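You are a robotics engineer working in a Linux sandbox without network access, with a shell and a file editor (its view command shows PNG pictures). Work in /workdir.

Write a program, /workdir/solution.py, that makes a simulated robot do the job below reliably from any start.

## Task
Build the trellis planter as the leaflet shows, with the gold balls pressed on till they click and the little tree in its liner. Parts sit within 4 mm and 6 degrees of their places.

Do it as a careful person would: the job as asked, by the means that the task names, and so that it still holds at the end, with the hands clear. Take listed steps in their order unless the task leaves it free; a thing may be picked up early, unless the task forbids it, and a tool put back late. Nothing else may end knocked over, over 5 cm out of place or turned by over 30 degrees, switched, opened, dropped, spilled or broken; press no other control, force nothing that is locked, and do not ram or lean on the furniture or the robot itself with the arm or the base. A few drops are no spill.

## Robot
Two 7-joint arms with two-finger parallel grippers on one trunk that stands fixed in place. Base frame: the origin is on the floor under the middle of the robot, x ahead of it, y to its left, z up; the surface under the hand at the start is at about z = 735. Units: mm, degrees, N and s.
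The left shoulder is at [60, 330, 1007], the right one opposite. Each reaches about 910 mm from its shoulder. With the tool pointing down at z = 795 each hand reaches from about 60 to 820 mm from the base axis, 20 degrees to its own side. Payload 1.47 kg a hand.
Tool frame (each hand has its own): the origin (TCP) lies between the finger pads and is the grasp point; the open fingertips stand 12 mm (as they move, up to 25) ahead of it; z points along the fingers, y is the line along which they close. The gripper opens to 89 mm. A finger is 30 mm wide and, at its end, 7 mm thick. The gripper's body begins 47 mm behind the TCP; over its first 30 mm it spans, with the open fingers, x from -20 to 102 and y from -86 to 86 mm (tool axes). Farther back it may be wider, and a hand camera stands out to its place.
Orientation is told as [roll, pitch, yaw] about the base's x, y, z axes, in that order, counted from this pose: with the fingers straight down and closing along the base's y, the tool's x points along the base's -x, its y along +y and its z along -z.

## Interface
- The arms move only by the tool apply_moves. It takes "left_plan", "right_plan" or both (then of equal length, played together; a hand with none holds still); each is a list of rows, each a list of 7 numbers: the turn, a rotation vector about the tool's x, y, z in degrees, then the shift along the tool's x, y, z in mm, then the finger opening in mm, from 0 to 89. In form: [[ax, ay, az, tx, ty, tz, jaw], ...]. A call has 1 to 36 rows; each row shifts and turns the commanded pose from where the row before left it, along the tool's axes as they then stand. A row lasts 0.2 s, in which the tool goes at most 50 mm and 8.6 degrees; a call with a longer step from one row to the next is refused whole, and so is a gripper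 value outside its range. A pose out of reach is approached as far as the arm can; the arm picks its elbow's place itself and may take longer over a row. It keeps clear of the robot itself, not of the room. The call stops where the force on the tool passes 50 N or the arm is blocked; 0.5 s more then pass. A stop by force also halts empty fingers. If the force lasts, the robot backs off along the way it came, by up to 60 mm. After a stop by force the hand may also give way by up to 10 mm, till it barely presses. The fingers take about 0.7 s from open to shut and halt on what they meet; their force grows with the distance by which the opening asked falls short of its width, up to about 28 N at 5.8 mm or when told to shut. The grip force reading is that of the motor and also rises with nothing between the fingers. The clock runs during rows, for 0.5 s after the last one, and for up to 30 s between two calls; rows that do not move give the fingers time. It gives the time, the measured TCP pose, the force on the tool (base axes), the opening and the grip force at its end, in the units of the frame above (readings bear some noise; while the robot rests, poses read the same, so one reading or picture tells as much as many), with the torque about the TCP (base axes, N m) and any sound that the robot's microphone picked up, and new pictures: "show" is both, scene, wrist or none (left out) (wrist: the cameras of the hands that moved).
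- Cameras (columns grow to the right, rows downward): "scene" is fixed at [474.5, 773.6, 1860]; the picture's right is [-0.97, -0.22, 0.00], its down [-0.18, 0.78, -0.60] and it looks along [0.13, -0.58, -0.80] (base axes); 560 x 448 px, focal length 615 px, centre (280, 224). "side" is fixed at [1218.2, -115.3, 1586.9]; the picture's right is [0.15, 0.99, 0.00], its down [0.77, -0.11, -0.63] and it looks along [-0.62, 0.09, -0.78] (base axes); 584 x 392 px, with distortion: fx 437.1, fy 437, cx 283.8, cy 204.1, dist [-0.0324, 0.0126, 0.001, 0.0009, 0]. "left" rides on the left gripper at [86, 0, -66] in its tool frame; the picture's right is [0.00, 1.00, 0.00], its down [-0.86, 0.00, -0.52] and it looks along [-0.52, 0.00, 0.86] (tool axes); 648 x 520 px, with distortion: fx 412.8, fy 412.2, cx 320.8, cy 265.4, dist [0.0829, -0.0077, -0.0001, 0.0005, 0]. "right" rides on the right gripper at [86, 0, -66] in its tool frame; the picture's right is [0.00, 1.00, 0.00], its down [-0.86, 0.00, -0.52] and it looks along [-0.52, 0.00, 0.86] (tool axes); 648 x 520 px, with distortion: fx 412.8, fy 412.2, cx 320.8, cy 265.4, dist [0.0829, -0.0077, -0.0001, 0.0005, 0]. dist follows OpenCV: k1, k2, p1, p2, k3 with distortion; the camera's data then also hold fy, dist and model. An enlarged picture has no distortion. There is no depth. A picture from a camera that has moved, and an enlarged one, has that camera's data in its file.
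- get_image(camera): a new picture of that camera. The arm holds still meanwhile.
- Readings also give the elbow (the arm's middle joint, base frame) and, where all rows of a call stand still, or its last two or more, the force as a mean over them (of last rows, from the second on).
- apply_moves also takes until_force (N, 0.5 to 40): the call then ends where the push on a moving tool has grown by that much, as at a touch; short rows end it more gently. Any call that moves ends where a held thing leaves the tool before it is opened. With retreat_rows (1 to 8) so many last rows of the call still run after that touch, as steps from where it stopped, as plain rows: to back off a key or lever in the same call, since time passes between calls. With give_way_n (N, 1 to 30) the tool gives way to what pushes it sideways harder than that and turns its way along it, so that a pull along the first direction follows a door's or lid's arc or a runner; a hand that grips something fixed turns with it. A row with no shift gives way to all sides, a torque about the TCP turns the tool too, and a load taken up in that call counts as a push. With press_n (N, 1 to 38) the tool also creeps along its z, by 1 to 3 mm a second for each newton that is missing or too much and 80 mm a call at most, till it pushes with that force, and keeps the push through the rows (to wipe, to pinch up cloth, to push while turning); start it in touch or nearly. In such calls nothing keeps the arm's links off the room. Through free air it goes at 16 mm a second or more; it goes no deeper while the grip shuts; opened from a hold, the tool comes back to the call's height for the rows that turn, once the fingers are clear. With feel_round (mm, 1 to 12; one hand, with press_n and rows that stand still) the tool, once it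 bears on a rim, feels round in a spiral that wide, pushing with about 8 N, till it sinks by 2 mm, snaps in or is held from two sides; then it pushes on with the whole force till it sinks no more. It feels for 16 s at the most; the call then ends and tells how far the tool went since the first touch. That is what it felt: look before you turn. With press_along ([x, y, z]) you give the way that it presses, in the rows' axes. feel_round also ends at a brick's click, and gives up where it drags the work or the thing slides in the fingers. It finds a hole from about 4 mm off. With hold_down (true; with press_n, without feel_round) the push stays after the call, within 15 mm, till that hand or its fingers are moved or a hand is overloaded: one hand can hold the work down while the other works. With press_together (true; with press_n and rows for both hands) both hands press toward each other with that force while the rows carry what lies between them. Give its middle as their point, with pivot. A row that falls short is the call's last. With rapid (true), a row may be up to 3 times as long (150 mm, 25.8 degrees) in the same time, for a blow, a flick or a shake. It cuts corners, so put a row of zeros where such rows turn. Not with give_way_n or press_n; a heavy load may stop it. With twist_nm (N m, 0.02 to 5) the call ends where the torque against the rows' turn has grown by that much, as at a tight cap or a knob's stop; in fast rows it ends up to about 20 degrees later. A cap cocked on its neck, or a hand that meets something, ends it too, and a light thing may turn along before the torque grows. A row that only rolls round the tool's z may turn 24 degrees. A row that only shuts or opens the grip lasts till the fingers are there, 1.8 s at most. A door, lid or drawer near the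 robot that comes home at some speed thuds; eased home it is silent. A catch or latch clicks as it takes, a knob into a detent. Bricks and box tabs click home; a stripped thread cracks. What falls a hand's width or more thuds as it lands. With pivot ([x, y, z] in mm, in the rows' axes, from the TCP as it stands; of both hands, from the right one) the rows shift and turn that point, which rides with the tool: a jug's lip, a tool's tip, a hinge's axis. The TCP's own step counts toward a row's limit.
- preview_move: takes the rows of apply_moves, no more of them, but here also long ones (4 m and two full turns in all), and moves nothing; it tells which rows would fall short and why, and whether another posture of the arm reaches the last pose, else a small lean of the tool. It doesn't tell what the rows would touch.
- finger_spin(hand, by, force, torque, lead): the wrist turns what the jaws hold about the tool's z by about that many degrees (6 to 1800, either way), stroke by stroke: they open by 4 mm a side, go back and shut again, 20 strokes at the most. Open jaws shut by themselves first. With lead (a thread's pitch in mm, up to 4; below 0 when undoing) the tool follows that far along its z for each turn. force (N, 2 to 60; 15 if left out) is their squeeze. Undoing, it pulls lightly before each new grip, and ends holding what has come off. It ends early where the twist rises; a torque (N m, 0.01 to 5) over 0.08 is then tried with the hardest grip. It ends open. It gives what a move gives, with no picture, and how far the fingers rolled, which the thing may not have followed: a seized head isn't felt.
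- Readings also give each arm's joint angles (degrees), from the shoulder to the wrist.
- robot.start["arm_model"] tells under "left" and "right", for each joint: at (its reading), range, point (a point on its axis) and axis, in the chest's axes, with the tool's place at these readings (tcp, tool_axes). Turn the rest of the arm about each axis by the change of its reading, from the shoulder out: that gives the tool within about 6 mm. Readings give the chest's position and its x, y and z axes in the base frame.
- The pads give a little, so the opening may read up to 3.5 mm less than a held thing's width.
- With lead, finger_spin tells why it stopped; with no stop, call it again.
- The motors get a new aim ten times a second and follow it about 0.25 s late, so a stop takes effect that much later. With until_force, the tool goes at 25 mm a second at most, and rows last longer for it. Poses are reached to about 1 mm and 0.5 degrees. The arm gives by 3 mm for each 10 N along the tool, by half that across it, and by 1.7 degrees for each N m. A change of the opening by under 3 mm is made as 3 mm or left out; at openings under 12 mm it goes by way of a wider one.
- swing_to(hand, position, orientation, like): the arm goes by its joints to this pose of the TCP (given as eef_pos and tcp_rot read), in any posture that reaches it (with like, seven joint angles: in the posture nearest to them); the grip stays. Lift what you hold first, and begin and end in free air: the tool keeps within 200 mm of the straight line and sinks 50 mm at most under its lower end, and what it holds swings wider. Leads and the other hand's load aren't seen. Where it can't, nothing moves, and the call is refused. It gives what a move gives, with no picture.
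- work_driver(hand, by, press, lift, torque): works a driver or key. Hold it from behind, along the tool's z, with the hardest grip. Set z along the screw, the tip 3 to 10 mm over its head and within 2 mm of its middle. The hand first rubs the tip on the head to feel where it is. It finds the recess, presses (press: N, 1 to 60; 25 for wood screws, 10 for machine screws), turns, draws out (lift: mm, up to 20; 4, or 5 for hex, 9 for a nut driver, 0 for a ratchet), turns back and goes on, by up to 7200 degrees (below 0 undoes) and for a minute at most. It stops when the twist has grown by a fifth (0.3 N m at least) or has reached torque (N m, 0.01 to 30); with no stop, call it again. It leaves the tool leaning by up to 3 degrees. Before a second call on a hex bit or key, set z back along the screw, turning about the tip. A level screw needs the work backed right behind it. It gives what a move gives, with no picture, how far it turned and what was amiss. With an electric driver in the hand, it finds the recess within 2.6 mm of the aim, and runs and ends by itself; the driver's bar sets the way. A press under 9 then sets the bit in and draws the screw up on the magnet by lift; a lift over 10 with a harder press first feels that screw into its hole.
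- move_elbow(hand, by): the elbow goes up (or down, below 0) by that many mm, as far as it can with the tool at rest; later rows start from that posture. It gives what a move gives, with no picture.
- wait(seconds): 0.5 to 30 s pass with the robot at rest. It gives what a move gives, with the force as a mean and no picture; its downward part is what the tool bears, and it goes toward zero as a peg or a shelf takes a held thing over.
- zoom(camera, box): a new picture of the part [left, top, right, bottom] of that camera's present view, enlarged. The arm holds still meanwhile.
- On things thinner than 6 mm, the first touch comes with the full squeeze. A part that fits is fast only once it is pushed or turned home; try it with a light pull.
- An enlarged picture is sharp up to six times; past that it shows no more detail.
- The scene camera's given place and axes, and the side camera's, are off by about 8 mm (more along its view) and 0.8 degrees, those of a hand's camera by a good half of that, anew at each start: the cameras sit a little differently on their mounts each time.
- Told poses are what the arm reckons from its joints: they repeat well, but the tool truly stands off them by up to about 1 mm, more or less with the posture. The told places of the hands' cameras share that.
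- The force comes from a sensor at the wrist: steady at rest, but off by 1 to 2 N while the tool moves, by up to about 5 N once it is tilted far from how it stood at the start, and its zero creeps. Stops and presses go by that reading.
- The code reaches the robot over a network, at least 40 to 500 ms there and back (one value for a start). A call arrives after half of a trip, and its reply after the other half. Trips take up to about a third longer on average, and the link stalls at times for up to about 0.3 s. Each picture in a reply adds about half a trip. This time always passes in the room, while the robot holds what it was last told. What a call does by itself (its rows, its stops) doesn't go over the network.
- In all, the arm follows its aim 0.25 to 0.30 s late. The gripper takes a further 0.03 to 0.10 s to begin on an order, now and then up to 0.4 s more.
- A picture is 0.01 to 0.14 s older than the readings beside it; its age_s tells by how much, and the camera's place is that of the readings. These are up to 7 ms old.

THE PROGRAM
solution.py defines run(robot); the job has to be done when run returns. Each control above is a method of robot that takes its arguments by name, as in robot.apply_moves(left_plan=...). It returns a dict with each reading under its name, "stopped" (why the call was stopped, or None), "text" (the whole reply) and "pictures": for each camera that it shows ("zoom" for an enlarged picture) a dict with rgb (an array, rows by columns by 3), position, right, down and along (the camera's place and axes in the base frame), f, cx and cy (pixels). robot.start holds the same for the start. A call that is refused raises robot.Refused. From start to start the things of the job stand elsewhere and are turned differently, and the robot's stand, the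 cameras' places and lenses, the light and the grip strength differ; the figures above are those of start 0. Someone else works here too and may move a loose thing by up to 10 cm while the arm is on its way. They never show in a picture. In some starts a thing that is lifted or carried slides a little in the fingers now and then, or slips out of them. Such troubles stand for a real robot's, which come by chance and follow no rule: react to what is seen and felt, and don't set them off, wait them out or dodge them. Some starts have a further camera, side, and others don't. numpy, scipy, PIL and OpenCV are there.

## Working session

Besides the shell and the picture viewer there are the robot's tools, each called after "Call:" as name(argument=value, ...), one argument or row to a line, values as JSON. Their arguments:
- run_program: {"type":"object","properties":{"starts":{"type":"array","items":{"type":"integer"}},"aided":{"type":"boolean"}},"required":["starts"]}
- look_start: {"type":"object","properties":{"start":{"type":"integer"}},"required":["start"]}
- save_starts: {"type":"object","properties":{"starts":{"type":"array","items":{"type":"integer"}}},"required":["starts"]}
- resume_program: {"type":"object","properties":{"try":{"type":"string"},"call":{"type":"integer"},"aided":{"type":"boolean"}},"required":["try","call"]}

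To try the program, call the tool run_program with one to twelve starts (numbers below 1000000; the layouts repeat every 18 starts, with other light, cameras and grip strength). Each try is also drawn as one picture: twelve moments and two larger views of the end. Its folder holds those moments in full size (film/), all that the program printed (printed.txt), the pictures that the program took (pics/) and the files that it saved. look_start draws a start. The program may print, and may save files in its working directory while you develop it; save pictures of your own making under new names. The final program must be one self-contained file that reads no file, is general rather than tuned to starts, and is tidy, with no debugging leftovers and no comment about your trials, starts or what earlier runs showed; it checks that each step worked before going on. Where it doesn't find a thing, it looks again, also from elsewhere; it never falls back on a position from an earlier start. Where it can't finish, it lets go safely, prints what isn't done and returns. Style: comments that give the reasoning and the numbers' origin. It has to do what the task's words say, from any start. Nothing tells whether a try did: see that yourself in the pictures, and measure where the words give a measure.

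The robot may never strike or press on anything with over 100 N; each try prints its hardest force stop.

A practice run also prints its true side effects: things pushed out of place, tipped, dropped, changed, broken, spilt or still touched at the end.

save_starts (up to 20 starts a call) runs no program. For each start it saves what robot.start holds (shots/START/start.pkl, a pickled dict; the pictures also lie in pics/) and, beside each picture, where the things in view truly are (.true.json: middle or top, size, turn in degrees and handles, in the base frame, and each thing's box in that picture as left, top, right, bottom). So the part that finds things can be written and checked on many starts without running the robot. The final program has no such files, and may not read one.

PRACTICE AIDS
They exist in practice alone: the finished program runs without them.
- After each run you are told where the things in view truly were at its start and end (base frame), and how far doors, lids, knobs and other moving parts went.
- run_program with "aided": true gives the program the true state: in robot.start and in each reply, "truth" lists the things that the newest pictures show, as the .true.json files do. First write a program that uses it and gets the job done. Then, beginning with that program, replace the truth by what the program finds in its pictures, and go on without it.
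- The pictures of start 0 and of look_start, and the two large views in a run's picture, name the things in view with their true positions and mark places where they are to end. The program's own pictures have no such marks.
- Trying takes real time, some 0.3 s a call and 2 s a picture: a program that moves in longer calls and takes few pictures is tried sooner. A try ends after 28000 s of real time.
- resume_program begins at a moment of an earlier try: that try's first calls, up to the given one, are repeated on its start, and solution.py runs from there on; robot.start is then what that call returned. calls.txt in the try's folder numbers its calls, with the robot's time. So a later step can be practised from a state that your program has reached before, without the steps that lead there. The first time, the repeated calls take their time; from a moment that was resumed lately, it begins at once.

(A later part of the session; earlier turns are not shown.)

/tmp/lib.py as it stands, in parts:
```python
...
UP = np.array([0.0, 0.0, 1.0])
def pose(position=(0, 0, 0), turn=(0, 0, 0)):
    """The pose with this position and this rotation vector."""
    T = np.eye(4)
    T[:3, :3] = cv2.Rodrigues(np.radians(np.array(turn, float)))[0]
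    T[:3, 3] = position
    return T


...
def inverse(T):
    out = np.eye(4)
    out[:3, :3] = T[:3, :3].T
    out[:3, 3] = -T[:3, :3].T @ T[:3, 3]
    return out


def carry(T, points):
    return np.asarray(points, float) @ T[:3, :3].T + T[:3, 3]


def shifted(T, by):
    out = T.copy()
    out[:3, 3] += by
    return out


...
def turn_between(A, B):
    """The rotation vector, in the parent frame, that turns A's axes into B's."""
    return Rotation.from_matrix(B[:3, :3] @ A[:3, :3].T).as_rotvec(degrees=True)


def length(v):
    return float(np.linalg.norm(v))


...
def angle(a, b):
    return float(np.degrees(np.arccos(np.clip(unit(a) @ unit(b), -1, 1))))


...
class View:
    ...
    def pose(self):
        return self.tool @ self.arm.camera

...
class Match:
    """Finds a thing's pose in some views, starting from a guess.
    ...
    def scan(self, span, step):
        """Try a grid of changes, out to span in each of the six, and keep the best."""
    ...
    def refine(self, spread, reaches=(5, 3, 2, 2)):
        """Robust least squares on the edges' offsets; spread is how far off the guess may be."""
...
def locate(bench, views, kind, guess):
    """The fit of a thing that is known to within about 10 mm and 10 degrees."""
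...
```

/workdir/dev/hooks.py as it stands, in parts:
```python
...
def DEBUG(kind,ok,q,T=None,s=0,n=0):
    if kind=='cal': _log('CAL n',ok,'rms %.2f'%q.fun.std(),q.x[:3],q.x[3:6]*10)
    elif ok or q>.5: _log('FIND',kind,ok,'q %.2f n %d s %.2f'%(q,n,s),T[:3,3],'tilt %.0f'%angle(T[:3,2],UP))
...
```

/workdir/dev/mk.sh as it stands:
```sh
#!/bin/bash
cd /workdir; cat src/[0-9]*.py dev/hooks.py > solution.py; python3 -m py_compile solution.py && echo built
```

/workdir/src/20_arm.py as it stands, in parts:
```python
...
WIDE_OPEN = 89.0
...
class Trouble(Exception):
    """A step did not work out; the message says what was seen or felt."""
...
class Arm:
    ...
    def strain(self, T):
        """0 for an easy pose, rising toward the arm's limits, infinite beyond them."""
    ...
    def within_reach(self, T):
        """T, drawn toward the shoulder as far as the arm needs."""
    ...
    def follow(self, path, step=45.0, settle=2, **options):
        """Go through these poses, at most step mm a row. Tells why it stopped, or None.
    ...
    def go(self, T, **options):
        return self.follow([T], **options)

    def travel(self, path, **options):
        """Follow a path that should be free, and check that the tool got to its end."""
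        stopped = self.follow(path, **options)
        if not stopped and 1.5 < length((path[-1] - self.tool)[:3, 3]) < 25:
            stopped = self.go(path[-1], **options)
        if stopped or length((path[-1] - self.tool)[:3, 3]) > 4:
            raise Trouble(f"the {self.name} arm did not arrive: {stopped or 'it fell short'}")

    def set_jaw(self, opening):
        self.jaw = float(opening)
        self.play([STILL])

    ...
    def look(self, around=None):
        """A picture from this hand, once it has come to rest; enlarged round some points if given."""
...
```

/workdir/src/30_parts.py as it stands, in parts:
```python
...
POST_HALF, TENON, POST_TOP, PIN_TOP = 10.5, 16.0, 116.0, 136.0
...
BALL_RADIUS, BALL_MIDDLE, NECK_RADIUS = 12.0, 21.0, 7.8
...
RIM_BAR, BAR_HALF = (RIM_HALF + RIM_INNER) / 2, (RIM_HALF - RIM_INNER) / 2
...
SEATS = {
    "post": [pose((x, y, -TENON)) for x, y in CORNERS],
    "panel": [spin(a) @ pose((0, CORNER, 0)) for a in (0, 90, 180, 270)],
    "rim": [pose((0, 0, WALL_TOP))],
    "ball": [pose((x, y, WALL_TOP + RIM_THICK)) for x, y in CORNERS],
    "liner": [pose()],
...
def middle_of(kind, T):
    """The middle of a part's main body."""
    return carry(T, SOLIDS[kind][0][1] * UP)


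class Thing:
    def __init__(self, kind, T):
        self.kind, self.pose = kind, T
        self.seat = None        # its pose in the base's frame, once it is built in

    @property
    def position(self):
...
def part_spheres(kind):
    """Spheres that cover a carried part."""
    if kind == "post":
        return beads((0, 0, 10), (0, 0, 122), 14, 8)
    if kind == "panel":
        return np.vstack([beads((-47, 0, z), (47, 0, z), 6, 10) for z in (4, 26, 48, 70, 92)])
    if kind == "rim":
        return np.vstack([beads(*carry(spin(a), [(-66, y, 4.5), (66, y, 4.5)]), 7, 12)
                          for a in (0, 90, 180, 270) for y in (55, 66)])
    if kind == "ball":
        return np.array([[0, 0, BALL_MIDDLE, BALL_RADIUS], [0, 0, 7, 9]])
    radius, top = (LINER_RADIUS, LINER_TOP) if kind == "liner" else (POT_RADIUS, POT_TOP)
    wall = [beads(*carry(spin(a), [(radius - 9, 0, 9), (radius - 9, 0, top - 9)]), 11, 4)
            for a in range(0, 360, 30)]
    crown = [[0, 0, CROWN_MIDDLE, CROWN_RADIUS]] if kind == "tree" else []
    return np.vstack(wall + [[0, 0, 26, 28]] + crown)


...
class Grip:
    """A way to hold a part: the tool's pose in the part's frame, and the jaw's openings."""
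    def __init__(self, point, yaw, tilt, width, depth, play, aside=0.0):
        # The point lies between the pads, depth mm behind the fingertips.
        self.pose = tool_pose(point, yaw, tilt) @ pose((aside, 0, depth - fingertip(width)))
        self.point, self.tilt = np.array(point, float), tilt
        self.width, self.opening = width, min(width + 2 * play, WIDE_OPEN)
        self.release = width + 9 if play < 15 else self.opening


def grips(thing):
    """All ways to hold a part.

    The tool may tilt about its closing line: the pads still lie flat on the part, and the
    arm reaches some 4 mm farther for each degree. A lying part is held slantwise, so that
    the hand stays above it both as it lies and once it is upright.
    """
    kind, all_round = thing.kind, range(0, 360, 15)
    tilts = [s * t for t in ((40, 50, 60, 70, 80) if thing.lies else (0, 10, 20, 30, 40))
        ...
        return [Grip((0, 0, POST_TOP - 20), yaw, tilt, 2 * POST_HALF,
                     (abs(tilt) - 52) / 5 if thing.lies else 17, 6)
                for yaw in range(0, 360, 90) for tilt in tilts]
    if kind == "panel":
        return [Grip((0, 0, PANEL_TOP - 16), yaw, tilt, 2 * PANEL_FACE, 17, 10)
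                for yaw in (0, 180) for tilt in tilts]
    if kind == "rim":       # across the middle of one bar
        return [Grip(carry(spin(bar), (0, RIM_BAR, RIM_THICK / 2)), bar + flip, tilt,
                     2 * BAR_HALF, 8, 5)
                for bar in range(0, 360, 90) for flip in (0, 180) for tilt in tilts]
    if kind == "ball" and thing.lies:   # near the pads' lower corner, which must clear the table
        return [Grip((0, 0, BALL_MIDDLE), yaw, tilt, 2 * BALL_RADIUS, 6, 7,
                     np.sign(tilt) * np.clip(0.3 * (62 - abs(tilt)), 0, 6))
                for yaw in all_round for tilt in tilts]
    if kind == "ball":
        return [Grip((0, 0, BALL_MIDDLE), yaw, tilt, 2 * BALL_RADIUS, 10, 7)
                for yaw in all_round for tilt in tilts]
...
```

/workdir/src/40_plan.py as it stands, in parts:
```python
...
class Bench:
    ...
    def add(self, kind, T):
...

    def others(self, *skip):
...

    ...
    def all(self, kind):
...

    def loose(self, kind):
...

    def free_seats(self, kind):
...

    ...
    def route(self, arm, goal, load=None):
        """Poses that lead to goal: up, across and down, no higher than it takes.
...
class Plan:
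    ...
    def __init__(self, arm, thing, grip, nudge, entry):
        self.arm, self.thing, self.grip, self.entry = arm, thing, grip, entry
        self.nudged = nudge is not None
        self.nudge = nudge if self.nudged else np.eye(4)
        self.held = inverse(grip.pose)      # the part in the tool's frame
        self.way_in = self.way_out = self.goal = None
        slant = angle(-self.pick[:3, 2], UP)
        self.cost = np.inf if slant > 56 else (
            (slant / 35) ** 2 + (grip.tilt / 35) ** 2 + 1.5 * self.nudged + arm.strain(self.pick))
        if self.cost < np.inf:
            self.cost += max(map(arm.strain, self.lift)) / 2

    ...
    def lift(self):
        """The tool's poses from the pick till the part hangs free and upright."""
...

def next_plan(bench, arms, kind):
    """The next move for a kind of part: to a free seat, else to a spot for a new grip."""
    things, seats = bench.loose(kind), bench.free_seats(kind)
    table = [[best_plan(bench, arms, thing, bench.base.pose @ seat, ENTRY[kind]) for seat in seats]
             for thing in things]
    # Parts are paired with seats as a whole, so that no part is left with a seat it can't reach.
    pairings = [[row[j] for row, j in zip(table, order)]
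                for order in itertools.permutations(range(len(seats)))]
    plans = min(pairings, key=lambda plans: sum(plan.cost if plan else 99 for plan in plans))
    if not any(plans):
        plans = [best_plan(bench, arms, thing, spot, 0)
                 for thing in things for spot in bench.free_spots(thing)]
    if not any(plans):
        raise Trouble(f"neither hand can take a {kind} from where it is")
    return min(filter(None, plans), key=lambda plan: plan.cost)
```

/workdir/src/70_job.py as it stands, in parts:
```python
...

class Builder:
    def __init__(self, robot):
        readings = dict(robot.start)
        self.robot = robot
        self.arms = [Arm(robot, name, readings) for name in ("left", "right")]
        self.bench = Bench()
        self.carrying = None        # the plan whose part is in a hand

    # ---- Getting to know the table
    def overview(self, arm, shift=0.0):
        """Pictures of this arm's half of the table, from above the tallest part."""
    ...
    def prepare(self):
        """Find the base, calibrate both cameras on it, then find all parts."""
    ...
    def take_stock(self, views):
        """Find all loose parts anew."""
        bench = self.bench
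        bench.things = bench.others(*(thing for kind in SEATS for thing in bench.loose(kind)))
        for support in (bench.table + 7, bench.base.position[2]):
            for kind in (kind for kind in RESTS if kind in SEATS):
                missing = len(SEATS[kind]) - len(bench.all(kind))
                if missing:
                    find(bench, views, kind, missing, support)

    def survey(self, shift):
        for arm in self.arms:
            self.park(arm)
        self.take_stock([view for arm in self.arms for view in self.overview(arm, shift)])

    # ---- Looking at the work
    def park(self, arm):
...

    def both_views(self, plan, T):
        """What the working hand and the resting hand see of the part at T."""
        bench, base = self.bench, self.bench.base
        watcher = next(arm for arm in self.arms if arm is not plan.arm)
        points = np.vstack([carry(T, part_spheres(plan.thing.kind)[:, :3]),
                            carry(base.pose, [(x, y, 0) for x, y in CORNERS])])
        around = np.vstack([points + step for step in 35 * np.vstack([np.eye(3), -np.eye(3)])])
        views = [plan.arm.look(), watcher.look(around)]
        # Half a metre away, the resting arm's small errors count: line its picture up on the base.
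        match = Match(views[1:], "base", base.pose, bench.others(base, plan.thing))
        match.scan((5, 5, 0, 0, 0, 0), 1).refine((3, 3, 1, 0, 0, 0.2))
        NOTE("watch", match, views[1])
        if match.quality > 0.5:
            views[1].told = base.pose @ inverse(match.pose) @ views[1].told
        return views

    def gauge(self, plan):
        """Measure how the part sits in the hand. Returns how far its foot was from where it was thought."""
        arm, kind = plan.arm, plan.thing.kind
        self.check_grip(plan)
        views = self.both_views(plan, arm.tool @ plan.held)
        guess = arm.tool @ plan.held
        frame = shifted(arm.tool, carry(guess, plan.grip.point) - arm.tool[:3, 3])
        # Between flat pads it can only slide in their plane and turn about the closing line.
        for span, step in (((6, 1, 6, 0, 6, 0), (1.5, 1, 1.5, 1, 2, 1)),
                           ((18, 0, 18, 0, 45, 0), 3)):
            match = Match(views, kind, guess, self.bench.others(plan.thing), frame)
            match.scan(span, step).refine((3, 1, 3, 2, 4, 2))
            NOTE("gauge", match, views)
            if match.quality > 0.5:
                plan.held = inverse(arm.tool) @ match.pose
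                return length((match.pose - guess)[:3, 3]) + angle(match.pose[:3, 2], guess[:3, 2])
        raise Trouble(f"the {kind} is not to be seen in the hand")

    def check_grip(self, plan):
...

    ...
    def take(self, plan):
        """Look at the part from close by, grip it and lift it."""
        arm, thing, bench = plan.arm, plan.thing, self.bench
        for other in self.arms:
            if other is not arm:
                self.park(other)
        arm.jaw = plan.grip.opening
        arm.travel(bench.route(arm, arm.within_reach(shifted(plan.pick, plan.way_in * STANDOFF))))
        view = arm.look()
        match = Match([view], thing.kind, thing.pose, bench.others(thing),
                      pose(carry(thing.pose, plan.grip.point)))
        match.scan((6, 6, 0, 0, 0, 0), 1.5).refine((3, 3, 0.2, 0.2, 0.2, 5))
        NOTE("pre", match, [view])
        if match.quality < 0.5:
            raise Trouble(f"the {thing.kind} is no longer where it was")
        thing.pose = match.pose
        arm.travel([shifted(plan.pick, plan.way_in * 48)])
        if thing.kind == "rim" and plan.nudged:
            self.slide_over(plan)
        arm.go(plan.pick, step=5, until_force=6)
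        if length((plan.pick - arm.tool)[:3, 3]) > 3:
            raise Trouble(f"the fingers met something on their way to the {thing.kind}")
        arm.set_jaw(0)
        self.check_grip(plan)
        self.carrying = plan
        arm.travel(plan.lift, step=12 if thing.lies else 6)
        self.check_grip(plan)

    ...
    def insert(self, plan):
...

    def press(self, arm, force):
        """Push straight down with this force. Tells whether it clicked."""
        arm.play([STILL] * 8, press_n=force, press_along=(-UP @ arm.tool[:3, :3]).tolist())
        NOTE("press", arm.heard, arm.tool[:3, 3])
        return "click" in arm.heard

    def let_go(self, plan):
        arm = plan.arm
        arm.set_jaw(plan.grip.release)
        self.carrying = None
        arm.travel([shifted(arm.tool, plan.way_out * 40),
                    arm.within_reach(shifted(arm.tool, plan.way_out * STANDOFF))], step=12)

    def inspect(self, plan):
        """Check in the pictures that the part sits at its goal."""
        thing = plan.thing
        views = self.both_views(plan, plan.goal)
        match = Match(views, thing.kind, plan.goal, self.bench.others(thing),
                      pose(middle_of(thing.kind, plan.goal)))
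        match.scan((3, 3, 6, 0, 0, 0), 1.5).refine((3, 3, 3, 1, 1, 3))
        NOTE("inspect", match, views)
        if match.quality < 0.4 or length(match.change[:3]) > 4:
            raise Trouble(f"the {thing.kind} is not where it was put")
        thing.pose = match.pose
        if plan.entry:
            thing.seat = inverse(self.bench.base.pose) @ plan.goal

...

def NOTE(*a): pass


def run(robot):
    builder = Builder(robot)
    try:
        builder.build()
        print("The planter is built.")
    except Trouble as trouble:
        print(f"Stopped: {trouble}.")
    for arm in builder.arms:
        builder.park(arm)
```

```bash
cd /workdir && python3 - <<'E'
p='src/30_parts.py'; s=open(p).read()
s=s.replace('''    if kind == "post":
        return [Grip((0, 0, POST_TOP - 20), yaw, tilt, 2 * POST_HALF,
                     (abs(tilt) - 52) / 5 if thing.lies else 17, 6)''','''    if kind == "post":
        return [Grip((0, 0, POST_TOP - 20), yaw, tilt, 2 * POST_HALF,
                     depth_for(POST_HALF - 3, 90 - abs(tilt)) if thing.lies else 17, 6)''')
s=s.replace("2 * BAR_HALF, 8, 5)","2 * BAR_HALF, depth_for(15, tilt), 5)")
s=s.replace('''    if kind == "ball":
        return [Grip((0, 0, BALL_MIDDLE), yaw, tilt, 2 * BALL_RADIUS, 10, 7)
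                for yaw in all_round for tilt in tilts]''','''    if kind == "ball":      # the shallower grip is for a ball that stands beside the board
        return [Grip((0, 0, BALL_MIDDLE), yaw, tilt, 2 * BALL_RADIUS, depth_for(below, tilt), 7)
                for yaw in all_round for below, count in ((15, 9), (9, 3)) for tilt in tilts[:count]]''')
s=s.replace('''def grips(thing):''','''def depth_for(below, slant):
    """The grip depth at which a slanted fingertip's lower corner is this far below the grip point."""
    return (below - 15 * np.sin(np.radians(abs(slant)))) / np.cos(np.radians(slant))


def grips(thing):''')
s=s.replace('''        self.point, self.tilt = np.array(point, float), tilt
''','''        self.point, self.tilt, self.depth = np.array(point, float), tilt, depth
''')
s=s.replace('''once it is built in
''','''once it is built in
        self.clicked = False    # for a ball: whether it has been pressed home
''')
open(p,'w').write(s)

p='src/40_plan.py'; s=open(p).read()
s=s.replace('''        self.cost = np.inf if slant > 56 else (
            (slant / 35) ** 2 + (grip.tilt / 35) ** 2 + 1.5 * self.nudged + arm.strain(self.pick))
''','''        # Best is an upright hand with a deep grip, which outlasts a slide in the fingers.
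        self.cost = np.inf if slant > 56 else (
            (slant / 35) ** 2 + (grip.tilt / 35) ** 2 + (17 - grip.depth) / 2.5
            + 1.5 * self.nudged + arm.strain(self.pick))
''')
s=s.replace('''def next_plan(''','''def pressing_pose(arms, ball):
    """The arm, and its pose, that best sets the shut fingertips flat on top of a ball."""
    options = []
    for arm, yaw, tilt in itertools.product(arms, range(0, 360, 15), (0, 4, -4, 8, -8, 12, -12)):
        T = Grip(middle_of("ball", ball.pose), yaw, tilt, 0, -BALL_RADIUS, 0).pose
        detour = length((T - arm.tool)[:3, 3]) / 300 + length(turn_between(T, arm.tool)) / 300
        options.append((arm.strain(shifted(T, 12 * UP)) + (tilt / 6) ** 2 + detour, arm, T))
    cost, arm, T = min(options, key=lambda option: option[0])
    if cost == np.inf:
        raise Trouble("neither hand reaches the top of a ball")
    return arm, T


def next_plan(''')
open(p,'w').write(s)

p='src/20_arm.py'; s=open(p).read()
s=s.replace('''        if not stopped and 1.5 < length''','''        if not stopped and 2.5 < length''')
open(p,'w').write(s)

p='src/70_job.py'; s=open(p).read()
a=s.index('    def press(self'); b=s.index('    def let_go')
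s=s[:a]+'''    def press_home(self, ball):
        """Press a ball down with the shut fingertips. In a grip it would slide at about 20 N."""
        arm, top = pressing_pose(self.arms, ball)
        self.make_way(arm)
        arm.set_jaw(0)
        arm.travel(self.bench.route(arm, shifted(top, 12 * UP)))
        for force in (28, 38):      # push fits take up to 24 N
            arm.heard = ""
            # The arm gives 0.7 mm for each newton, so the aim lies well below the ball's top.
            arm.go(shifted(top, -force * UP), step=1.6, until_force=force)
            NOTE("press", arm.heard, (arm.tool - top)[:3, 3])
            ball.clicked = "snap" in arm.heard or "click" in arm.heard
            arm.travel([shifted(top, 12 * UP)], step=6)
            if ball.clicked:
                return
        # It may have clicked earlier. On its catch it would stand 2 mm proud.
        match = self.sighting(arm, ball, self.bench.base.pose @ ball.seat)
        ball.clicked = match.quality > 0.4 and match.change[2] < 1.2
        if not ball.clicked:
            raise Trouble("a ball does not click")

'''+s[b:]
a=s.index('    def inspect(self'); b=s.index('def NOTE')
s=s[:a]+'''    def sighting(self, arm, thing, T):
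        """The fit, in both hands' pictures, of a thing that should be at T."""
        views = self.both_views(arm, thing, T)
        match = Match(views, thing.kind, T, self.bench.others(thing), pose(middle_of(thing.kind, T)))
        match.scan((3, 3, 6, 0, 0, 0), 1.5).refine((3, 3, 3, 1, 1, 3))
        NOTE("inspect", match, views)
        return match

    def move(self, plan):
        """Bring a part to its goal, and check in the pictures that it stays there."""
        NOTE("plan", plan, None)
        thing = plan.thing
        self.take(plan)
        self.insert(plan)
        self.let_go(plan)
        match = self.sighting(plan.arm, thing, plan.goal)
        if match.quality < 0.4 or not in_place(thing.kind, match.pose, plan.goal):
            raise Trouble(f"the {thing.kind} is not where it was put")
        thing.pose = match.pose
        if plan.entry:
            thing.seat = inverse(self.bench.base.pose) @ plan.goal

    # ---- The whole

    def put_back(self, plan):
        """Lower the carried part to where it was taken from, and open the hand there."""
        arm = plan.arm
        arm.follow(self.bench.route(arm, plan.lift[-1], (plan.thing, plan.held)))
        arm.follow(plan.lift[::-1] + [plan.pick], step=3, until_force=5)

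    def clear_hands(self):
        """Put back what is held, and draw both hands out to their rest."""
        plan, self.carrying = self.carrying, None
        if plan:
            try:
                self.check_grip(plan)
                self.put_back(plan)
            except Slipped:
                pass
        for arm in self.arms:
            if length((arm.tool - arm.rest)[:3, 3]) > 5:
                if arm.jaw == 0:
                    arm.set_jaw(min(max(arm.width, 3) + 10, WIDE_OPEN))
                arm.go(arm.within_reach(arm.tool @ pose((0, 0, -40))), step=12)
            self.park(arm)

    def advance(self, kind):
        """Do the next thing that this step of the leaflet needs. Tells whether there was any."""
        bench = self.bench
        unpressed = [ball for ball in bench.all("ball") if ball.seat is not None and not ball.clicked]
        if unpressed:
            self.press_home(unpressed[0])
        elif not bench.free_seats(kind):
            return False
        elif bench.loose(kind):
            self.move(next_plan(bench, self.arms, kind))
        else:
            raise Trouble(f"no loose {kind} is to be seen")
        return True

    def build(self):
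        self.prepare()
        for kind in SEATS:
            mishaps, busy = 0, True
            while busy:
                try:
                    busy = self.advance(kind)
                except Trouble as trouble:
                    print(f"Looking again: {trouble}.")
                    NOTE("trouble", trouble, None)
                    mishaps += 1
                    if mishaps > 3:
                        raise
                    self.clear_hands()
                    self.survey(kind, (0, 90, -60)[(mishaps - 1) % 3])


'''+s[b:]
s=s.replace('''    for arm in builder.arms:
        builder.park(arm)
''','''    builder.clear_hands()
''')
s=s.replace('''    def survey(self, shift):
        for arm in self.arms:
            self.park(arm)
        self.take_stock([view for arm in self.arms for view in self.overview(arm, shift)])
''','''    def survey(self, kind, shift):
        """Look the whole table over. A part of this kind may also have landed in a seat."""
        bench = self.bench
        views = [view for arm in self.arms for view in self.overview(arm, shift)]
        bench.things = bench.others(*(thing for kind in SEATS for thing in bench.loose(kind)))
        for seat in bench.free_seats(kind):
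            goal = bench.base.pose @ seat
            match = locate(bench, views, kind, goal)
            DEBUG("seat " + kind, match.quality > 0.6, match.quality, match.pose, 0, match.count)
            if match.quality > 0.6:
                bench.add(kind, match.pose).seat = seat if in_place(kind, match.pose, goal) else None
        self.take_stock(views)
''')
s=s.replace('''        """Find all loose parts anew."""
        bench = self.bench
        bench.things = bench.others(*(thing for kind in SEATS for thing in bench.loose(kind)))
''','''        """Find all parts that are not accounted for, on table or board, else on the base."""
        bench = self.bench
''')
s=s.replace('''    def both_views(self, plan, T):
        """What the working hand and the resting hand see of the part at T."""
        bench, base = self.bench, self.bench.base
        watcher = next(arm for arm in self.arms if arm is not plan.arm)
        points = np.vstack([carry(T, part_spheres(plan.thing.kind)[:, :3]),''','''    def make_way(self, arm):
        """Bring the other arm to its rest, and return it."""
        other = next(other for other in self.arms if other is not arm)
        self.park(other)
        return other

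    def both_views(self, arm, thing, T):
        """What the working hand and the resting hand see of the thing at T."""
        bench, base, watcher = self.bench, self.bench.base, self.make_way(arm)
        points = np.vstack([carry(T, part_spheres(thing.kind)[:, :3]),''').replace("views = [plan.arm.look(), watcher","views = [arm.look(), watcher").replace("bench.others(base, plan.thing)","bench.others(base, thing)").replace("self.both_views(plan, arm.tool @ plan.held)","self.both_views(arm, plan.thing, arm.tool @ plan.held)")
s=s.replace('''        for other in self.arms:
            if other is not arm:
                self.park(other)
        arm.jaw = plan''','''        self.make_way(arm)
        arm.jaw = plan''')
s=s.replace('''class Builder:''','''def in_place(kind, T, goal):
    """Within the task's 4 mm and 6 degrees, less what the cameras may be off."""
    return (length(middle_of(kind, T) - middle_of(kind, goal)) < 3.2 + (kind == "ball")
            and angle(T[:3, 2], goal[:3, 2]) < 5)


class Builder:''')
open(p,'w').write(s)
E
dev/mk.sh
```

```text
built
```

Call:
run_program(
  starts=[2,3,4,5,6,7],
  aided=true,
)

```text
start 2: the program ran to its end; ended at 8874 s after 6319 calls; force stops 0; side effects: none; picture: runs/008_start2/film.png
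truly, at the start (base frame, mm): grooved post middle [560.0, -182.0, 813.0], turned -90.0 degrees; grooved post middle [560.0, -234.0, 813.0], turned -90.0 degrees; grooved post middle [560.0, -286.0, 813.0], turned -90.0 degrees; grooved post middle [560.0, -338.0, 813.0], turned -90.0 degrees; trellis panel middle [625.0, 270.0, 794.0], turned -90.0 degrees; trellis panel middle [683.0, 270.0, 794.0], turned -90.0 degrees; trellis panel middle [741.0, 270.0, 794.0], turned -90.0 degrees; trellis panel middle [799.0, 270.0, 794.0], turned -90.0 degrees; planter rim middle [794.0, -10.0, 763.0], turned -90.0 degrees; zinc liner middle [705.0, -164.0, 805.0], turned 66.0 degrees; silk box tree middle [648.0, -339.0, 853.0], turned -62.0 degrees; ball finial middle [739.0, 135.0, 761.0], turned -34.0 degrees; ball finial middle [584.0, 233.0, 761.0], turned 77.0 degrees; ball finial middle [525.0, 213.0, 761.0], turned -23.0 degrees; ball finial middle [585.0, 109.0, 761.0], turned -64.0 degrees; serviette middle [731.0, 797.0, 751.0], its own corners [[751.0, 872.0, 736.0], [805.0, 751.0, 736.0], [763.0, 696.0, 736.0], [659.0, 844.0, 736.0]], 25% lying open
truly, at the end (base frame, mm): grooved post middle [557.0, -68.0, 819.0], turned -90.0 degrees; grooved post middle [557.0, 48.0, 819.0], turned 0.0 degrees; grooved post middle [673.0, -68.0, 819.0], turned -90.0 degrees; grooved post middle [673.0, 48.0, 819.0], turned -90.0 degrees; trellis panel middle [558.0, -11.0, 816.0], turned -90.0 degrees; trellis panel middle [616.0, 48.0, 816.0], turned 0.0 degrees; trellis panel middle [616.0, -68.0, 816.0], turned 0.0 degrees; trellis panel middle [674.0, -11.0, 816.0], turned -90.0 degrees; planter rim middle [616.0, -10.0, 872.0], turned 180.0 degrees; zinc liner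 middle [747.0, -200.0, 805.0], turned 90.0 degrees; silk box tree middle [648.0, -339.0, 853.0], turned -62.0 degrees; ball finial middle [673.0, 48.0, 893.0], turned -20.0 degrees; ball finial middle [558.0, 48.0, 893.0], turned 76.0 degrees; ball finial middle [557.0, -68.0, 893.0], turned -128.0 degrees; ball finial middle [673.0, -68.0, 893.0], turned 71.0 degrees
Looking again: the liner is not where it was put.
   at call 469
Looking again: the liner is not to be seen in the hand.
   at call 1055
Looking again: the liner is not where it was put.
   at call 3806
Looking again: the liner is not where it was put.
   at call 6315
Stopped: the liner is not where it was put.

start 3: the program ran to its end; ended at 1364 s after 683 calls; force stops 0; side effects: none; picture: runs/008_start3/film.png
truly, at the start (base frame, mm): grooved post middle [560.0, -182.0, 813.0], turned -90.0 degrees; grooved post middle [560.0, -234.0, 813.0], turned -90.0 degrees; grooved post middle [560.0, -286.0, 813.0], turned -90.0 degrees; grooved post middle [560.0, -338.0, 813.0], turned -90.0 degrees; trellis panel middle [625.0, 270.0, 794.0], turned -90.0 degrees; trellis panel middle [683.0, 270.0, 794.0], turned -90.0 degrees; trellis panel middle [741.0, 270.0, 794.0], turned -90.0 degrees; trellis panel middle [799.0, 270.0, 794.0], turned -90.0 degrees; planter rim middle [794.0, -10.0, 763.0], turned -90.0 degrees; zinc liner middle [672.0, -185.0, 805.0], turned 1.0 degrees; silk box tree middle [709.0, -493.0, 775.0], turned -5.0 degrees; ball finial middle [647.0, 189.0, 761.0], turned -28.0 degrees; ball finial middle [582.0, 184.0, 761.0], turned 161.0 degrees; ball finial middle [697.0, 118.0, 761.0], turned 74.0 degrees; ball finial middle [608.0,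 129.0, 761.0], turned 69.0 degrees; planter base middle [615.0, -10.0, 756.0], turned -90.0 degrees
truly, at the end (base frame, mm): grooved post middle [674.0, 48.0, 819.0], turned -90.0 degrees; grooved post middle [557.0, 48.0, 819.0], turned 0.0 degrees; grooved post middle [674.0, -68.0, 819.0], turned -90.0 degrees; grooved post middle [558.0, -68.0, 819.0], turned -90.0 degrees; trellis panel middle [557.0, -11.0, 816.0], turned -90.0 degrees; trellis panel middle [616.0, 48.0, 816.0], turned 0.0 degrees; trellis panel middle [616.0, -68.0, 816.0], turned 0.0 degrees; trellis panel middle [673.0, -10.0, 816.0], turned -89.0 degrees; planter rim middle [616.0, -11.0, 872.0], turned 0.0 degrees; zinc liner middle [616.0, -11.0, 827.0], turned 40.0 degrees; silk box tree middle [705.0, -494.0, 774.0], turned -5.0 degrees; ball finial middle [557.0, 48.0, 893.0], turned -59.0 degrees; ball finial middle [674.0, -68.0, 893.0], turned 148.0 degrees; ball finial middle [674.0, 48.0, 893.0], turned 14.0 degrees; ball finial middle [558.0, -68.0, 893.0], turned -66.0 degrees
Looking again: the panel is not where it was put.
   at call 227
Looking again: the tree is not to be seen in the hand.
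   at call 499
Looking again: the tree is not to be seen in the hand.
   at call 557
Looking again: the tree is not to be seen in the hand.
   at call 617
Looking again: the tree is not to be seen in the hand.
   at call 675
Stopped: the tree is not to be seen in the hand.

start 4: the program did not end by itself; ended at 16469 s after 12508 calls; force stops 0; side effects: none; picture: runs/008_start4/film.png
truly, at the start (base frame, mm): grooved post middle [560.0, -182.0, 813.0], turned -90.0 degrees; grooved post middle [560.0, -234.0, 813.0], turned -90.0 degrees; grooved post middle [560.0, -286.0, 813.0], turned -90.0 degrees; grooved post middle [560.0, -338.0, 813.0], turned -90.0 degrees; trellis panel middle [625.0, 270.0, 794.0], turned -90.0 degrees; trellis panel middle [683.0, 270.0, 794.0], turned -90.0 degrees; trellis panel middle [741.0, 270.0, 794.0], turned -90.0 degrees; trellis panel middle [799.0, 270.0, 794.0], turned -90.0 degrees; planter rim middle [794.0, -10.0, 763.0], turned -90.0 degrees; zinc liner middle [834.0, -167.0, 805.0], turned 111.0 degrees; silk box tree middle [693.0, -364.0, 853.0], turned 39.0 degrees; ball finial middle [596.0, 114.0, 761.0], turned 0.0 degrees; ball finial middle [531.0, 450.0, 746.0], turned -132.0 degrees; ball finial middle [521.0, 140.0, 761.0], turned -45.0 degrees; ball finial middle [670.0, 133.0, 761.0], turned -92.0 degrees; serviette middle [731.0, 797.0, 751.0], its own corners [[751.0, 872.0, 736.0], [805.0, 751.0, 736.0], [763.0, 696.0, 736.0], [659.0, 844.0, 736.0]], 25% lying open
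truly, at the end (base frame, mm): grooved post middle [557.0, -68.0, 819.0], turned -90.0 degrees; grooved post middle [673.0, -68.0, 819.0], turned -90.0 degrees; grooved post middle [673.0, 48.0, 819.0], turned 180.0 degrees; grooved post middle [557.0, 48.0, 819.0], turned 1.0 degrees; trellis panel middle [558.0, -11.0, 816.0], turned -90.0 degrees; trellis panel middle [615.0, 48.0, 816.0], turned 0.0 degrees; trellis panel middle [673.0, -10.0, 816.0], turned -90.0 degrees; trellis panel middle [616.0, -68.0, 816.0], turned 0.0 degrees; planter rim middle [615.0, -10.0, 871.0], turned 0.0 degrees; zinc liner middle [749.0, -202.0, 805.0], turned -53.0 degrees; silk box tree middle [693.0, -364.0, 853.0], turned 39.0 degrees; ball finial middle [673.0, 48.0, 893.0], turned 45.0 degrees; ball finial middle [673.0, -68.0, 893.0], turned 19.0 degrees; ball finial middle [557.0, -68.0, 893.0], turned -2.0 degrees; ball finial middle [557.0, 48.0, 893.0], turned -28.0 degrees; planter kit board middle [695.0, -10.0, 748.0], turned -90.0 degrees
Looking again: the ball is not to be seen in the hand.
   at call 392
Looking again: the liner is not where it was put.
   at call 512
Looking again: the liner is not where it was put.
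   at call 629

start 5: the program did not end by itself; ended at 16263 s after 10866 calls; force stops 0; side effects: tp liner is still touched; picture: runs/008_start5/film.png
truly, at the start (base frame, mm): grooved post middle [560.0, -82.0, 813.0], turned -90.0 degrees; grooved post middle [560.0, -134.0, 813.0], turned -90.0 degrees; grooved post middle [560.0, -186.0, 813.0], turned -90.0 degrees; grooved post middle [560.0, -238.0, 813.0], turned -90.0 degrees; trellis panel middle [625.0, 370.0, 794.0], turned -90.0 degrees; trellis panel middle [683.0, 370.0, 794.0], turned -90.0 degrees; trellis panel middle [741.0, 370.0, 794.0], turned -90.0 degrees; trellis panel middle [799.0, 370.0, 794.0], turned -90.0 degrees; planter rim middle [794.0, 90.0, 763.0], turned -90.0 degrees; zinc liner middle [814.0, -130.0, 805.0], turned -90.0 degrees; silk box tree middle [640.0, -136.0, 853.0], turned -153.0 degrees; ball finial middle [640.0, 241.0, 761.0], turned 32.0 degrees; ball finial middle [578.0, 368.0, 761.0], turned -77.0 degrees; ball finial middle [655.0, 287.0, 761.0], turned 117.0 degrees; ball finial middle [526.0, 205.0, 761.0], turned -114.0 degrees; planter base middle [615.0, 90.0, 756.0], turned -90.0 degrees
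truly, at the end (base frame, mm): grooved post middle [673.0, 148.0, 819.0], turned -91.0 degrees; grooved post middle [557.0, 148.0, 819.0], turned 180.0 degrees; grooved post middle [674.0, 32.0, 819.0], turned 180.0 degrees; grooved post middle [557.0, 32.0, 819.0], turned 0.0 degrees; trellis panel middle [616.0, 32.0, 816.0], turned 0.0 degrees; trellis panel middle [616.0, 148.0, 816.0], turned 0.0 degrees; trellis panel middle [674.0, 90.0, 816.0], turned 90.0 degrees; trellis panel middle [557.0, 89.0, 816.0], turned -90.0 degrees; planter rim middle [615.0, 90.0, 872.0], turned 180.0 degrees; zinc liner middle [748.0, -219.0, 820.0], turned -155.0 degrees; silk box tree middle [640.0, -136.0, 853.0], turned -153.0 degrees; ball finial middle [557.0, 32.0, 893.0], turned -101.0 degrees; ball finial middle [557.0, 148.0, 893.0], turned -135.0 degrees; ball finial middle [673.0, 148.0, 893.0], turned 148.0 degrees; ball finial middle [674.0, 32.0, 893.0], turned 20.0 degrees; planter kit board middle [695.0, 90.0, 748.0], turned -90.0 degrees
Looking again: the ball is not to be seen in the hand.
   at call 361
Looking again: the fingers read 0.0 mm, which is no liner.
   at call 640

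start 6: the program ran to its end; ended at 1131 s after 560 calls; force stops 0; side effects: tp ball1 on the floor; picture: runs/008_start6/film.png
truly, at the start (base frame, mm): grooved post middle [560.0, -282.0, 813.0], turned -90.0 degrees; grooved post middle [560.0, -334.0, 813.0], turned -90.0 degrees; grooved post middle [560.0, -386.0, 813.0], turned -90.0 degrees; grooved post middle [560.0, -438.0, 813.0], turned -90.0 degrees; trellis panel middle [625.0, 170.0, 794.0], turned -90.0 degrees; trellis panel middle [683.0, 170.0, 794.0], turned -90.0 degrees; trellis panel middle [741.0, 170.0, 794.0], turned -90.0 degrees; trellis panel middle [799.0, 170.0, 794.0], turned -90.0 degrees; planter rim middle [794.0, -110.0, 763.0], turned -90.0 degrees; zinc liner middle [697.0, -266.0, 805.0], turned 2.0 degrees; silk box tree middle [779.0, -430.0, 853.0], turned -170.0 degrees; ball finial middle [682.0, 51.0, 761.0], turned 80.0 degrees; ball finial middle [636.0, 327.0, 746.0], turned 25.0 degrees; ball finial middle [771.0, 9.0, 761.0], turned 158.0 degrees; ball finial middle [601.0, 1.0, 761.0], turned -132.0 degrees; planter base middle [615.0, -110.0, 756.0], turned -90.0 degrees
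truly, at the end (base frame, mm): grooved post middle [673.0, -168.0, 819.0], turned -90.0 degrees; grooved post middle [557.0, -168.0, 819.0], turned -90.0 degrees; grooved post middle [557.0, -52.0, 819.0], turned -90.0 degrees; grooved post middle [673.0, -52.0, 819.0], turned -90.0 degrees; trellis panel middle [673.0, -110.0, 816.0], turned -89.0 degrees; trellis panel middle [615.0, -52.0, 816.0], turned 0.0 degrees; trellis panel middle [557.0, -111.0, 816.0], turned -90.0 degrees; trellis panel middle [616.0, -169.0, 816.0], turned 0.0 degrees; planter rim middle [615.0, -110.0, 872.0], turned -90.0 degrees; zinc liner middle [697.0, -266.0, 805.0], turned 2.0 degrees; silk box tree middle [779.0, -430.0, 853.0], turned -170.0 degrees; ball finial middle [557.0, -52.0, 893.0], turned 10.0 degrees; ball finial middle [249.0, 520.0, 16.0], turned -124.0 degrees; ball finial middle [565.0, 16.0, 756.0], turned 91.0 degrees; ball finial middle [673.0, -168.0, 893.0], turned -133.0 degrees
Looking again: the part slipped out of the fingers.
   at call 382
Looking again: the ball is not to be seen in the hand.
   at call 438
Looking again: the ball is not to be seen in the hand.
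   at call 497
Looking again: the ball is not to be seen in the hand.
   at call 555
Stopped: the ball is not to be seen in the hand.

start 7: the program ran to its end; ended at 10236 s after 7103 calls; force stops 0; side effects: none; picture: runs/008_start7/film.png
truly, at the start (base frame, mm): grooved post middle [560.0, -182.0, 813.0], turned -90.0 degrees; grooved post middle [560.0, -234.0, 813.0], turned -90.0 degrees; grooved post middle [560.0, -286.0, 813.0], turned -90.0 degrees; grooved post middle [560.0, -338.0, 813.0], turned -90.0 degrees; trellis panel middle [625.0, 270.0, 794.0], turned -90.0 degrees; trellis panel middle [683.0, 270.0, 794.0], turned -90.0 degrees; trellis panel middle [741.0, 270.0, 794.0], turned -90.0 degrees; trellis panel middle [799.0, 270.0, 794.0], turned -90.0 degrees; planter rim middle [794.0, -10.0, 763.0], turned -90.0 degrees; zinc liner middle [701.0, -160.0, 805.0], turned -109.0 degrees; silk box tree middle [735.0, -342.0, 853.0], turned 97.0 degrees; ball finial middle [729.0, 101.0, 761.0], turned -122.0 degrees; ball finial middle [682.0, 116.0, 761.0], turned -117.0 degrees; ball finial middle [847.0, 177.0, 761.0], turned -72.0 degrees; ball finial middle [625.0, 146.0, 761.0], turned -23.0 degrees; planter base middle [615.0, -10.0, 756.0], turned -90.0 degrees
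truly, at the end (base frame, mm): grooved post middle [673.0, 48.0, 819.0], turned -91.0 degrees; grooved post middle [557.0, -68.0, 819.0], turned -90.0 degrees; grooved post middle [673.0, -68.0, 819.0], turned -90.0 degrees; grooved post middle [557.0, 48.0, 819.0], turned 0.0 degrees; trellis panel middle [558.0, -10.0, 816.0], turned -90.0 degrees; trellis panel middle [616.0, 48.0, 816.0], turned 0.0 degrees; trellis panel middle [616.0, -68.0, 816.0], turned 0.0 degrees; trellis panel middle [673.0, -10.0, 816.0], turned -90.0 degrees; planter rim middle [616.0, -10.0, 872.0], turned -90.0 degrees; zinc liner middle [746.0, -170.0, 805.0], turned -56.0 degrees; silk box tree middle [735.0, -342.0, 853.0], turned 97.0 degrees; ball finial middle [673.0, 48.0, 893.0], turned -75.0 degrees; ball finial middle [557.0, -68.0, 893.0], turned -146.0 degrees; ball finial middle [674.0, -68.0, 893.0], turned -86.0 degrees; ball finial middle [557.0, 48.0, 893.0], turned 128.0 degrees
Looking again: the liner is not to be seen in the hand.
   at call 2753
Looking again: the liner is not to be seen in the hand.
   at call 2889
Looking again: the liner is no longer where it was.
   at call 6038
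Looking again: the liner is not to be seen in the hand.
   at call 7097
Stopped: the liner is not to be seen in the hand.
```

```bash
cd /workdir; df -h /workdir | tail -1; du -sh runs/008*; for r in 2 3 4 5 6 7; do echo == $r; grep -E '^PLAN (liner|tree)' runs/008_start$r/log.txt | head -3 | tr -s ' '; done
```

```text
/dev/vda        252G  8.1G   74G  10% /
1.2G	runs/008_start2
103M	runs/008_start3
2.1G	runs/008_start4
1.6G	runs/008_start5
64M	runs/008_start6
1.1G	runs/008_start7
== 2
PLAN liner right [ 705.3 -163.6 744.4] tilt 1 -> [ 749.6 -200.9 744.2] grip 0 cost 3.6 
PLAN liner right [ 746.9 -200.6 743. ] tilt 0 -> [ 749.6 -200.9 744.2] grip 0 cost 3.6 
PLAN liner right [ 747.8 -201.1 743. ] tilt 0 -> [ 749.6 -200.9 744.2] grip 0 cost 3.6 
== 3
PLAN liner left [ 671.8 -185.1 747.1] tilt 1 -> [614.5 -10. 766.2] grip 30 cost 7.2 
PLAN tree right [ 708.1 -386.1 773.9] tilt 90 -> [ 749.6 -289.3 744.2] grip 60 cost 5.8 
PLAN tree right [ 706.6 -387. 772.2] tilt 89 -> [ 749.6 -289.3 744.2] grip 60 cost 5.8 
== 4
PLAN liner right [ 833.9 -168.3 743.9] tilt 1 -> [ 749.6 -201.3 744.3] grip 30 cost 5.1 
PLAN liner right [ 749.7 -201.4 743.2] tilt 1 -> [ 749.6 -201.3 744.3] grip 0 cost 3.6 
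PLAN liner right [ 746.8 -200.1 744. ] tilt 1 -> [ 749.6 -201.3 744.3] grip 0 cost 3.6 
== 5
PLAN liner right [ 813.9 -128.9 743.1] tilt 0 -> [ 750. -219. 744.2] grip 20 cost 4.5 
PLAN liner right [ 748. -215.9 744.4] tilt 1 -> [ 750. -219. 744.2] grip 0 cost 3.6 
PLAN liner right [ 749.9 -218.8 743.7] tilt 1 -> [ 750. -219. 744.2] grip 0 cost 3.6 
== 6
== 7
PLAN liner right [ 701.1 -160.6 744.2] tilt 1 -> [ 748.8 -171.5 744.3] grip 0 cost 3.6 
PLAN liner right [ 749.1 -171.8 744.4] tilt 1 -> [ 748.8 -171.5 744.3] grip 0 cost 3.6 
PLAN liner right [ 748.2 -171.7 743.9] tilt 1 -> [ 748.8 -171.5 744.3] grip 0 cost 3.6 
```

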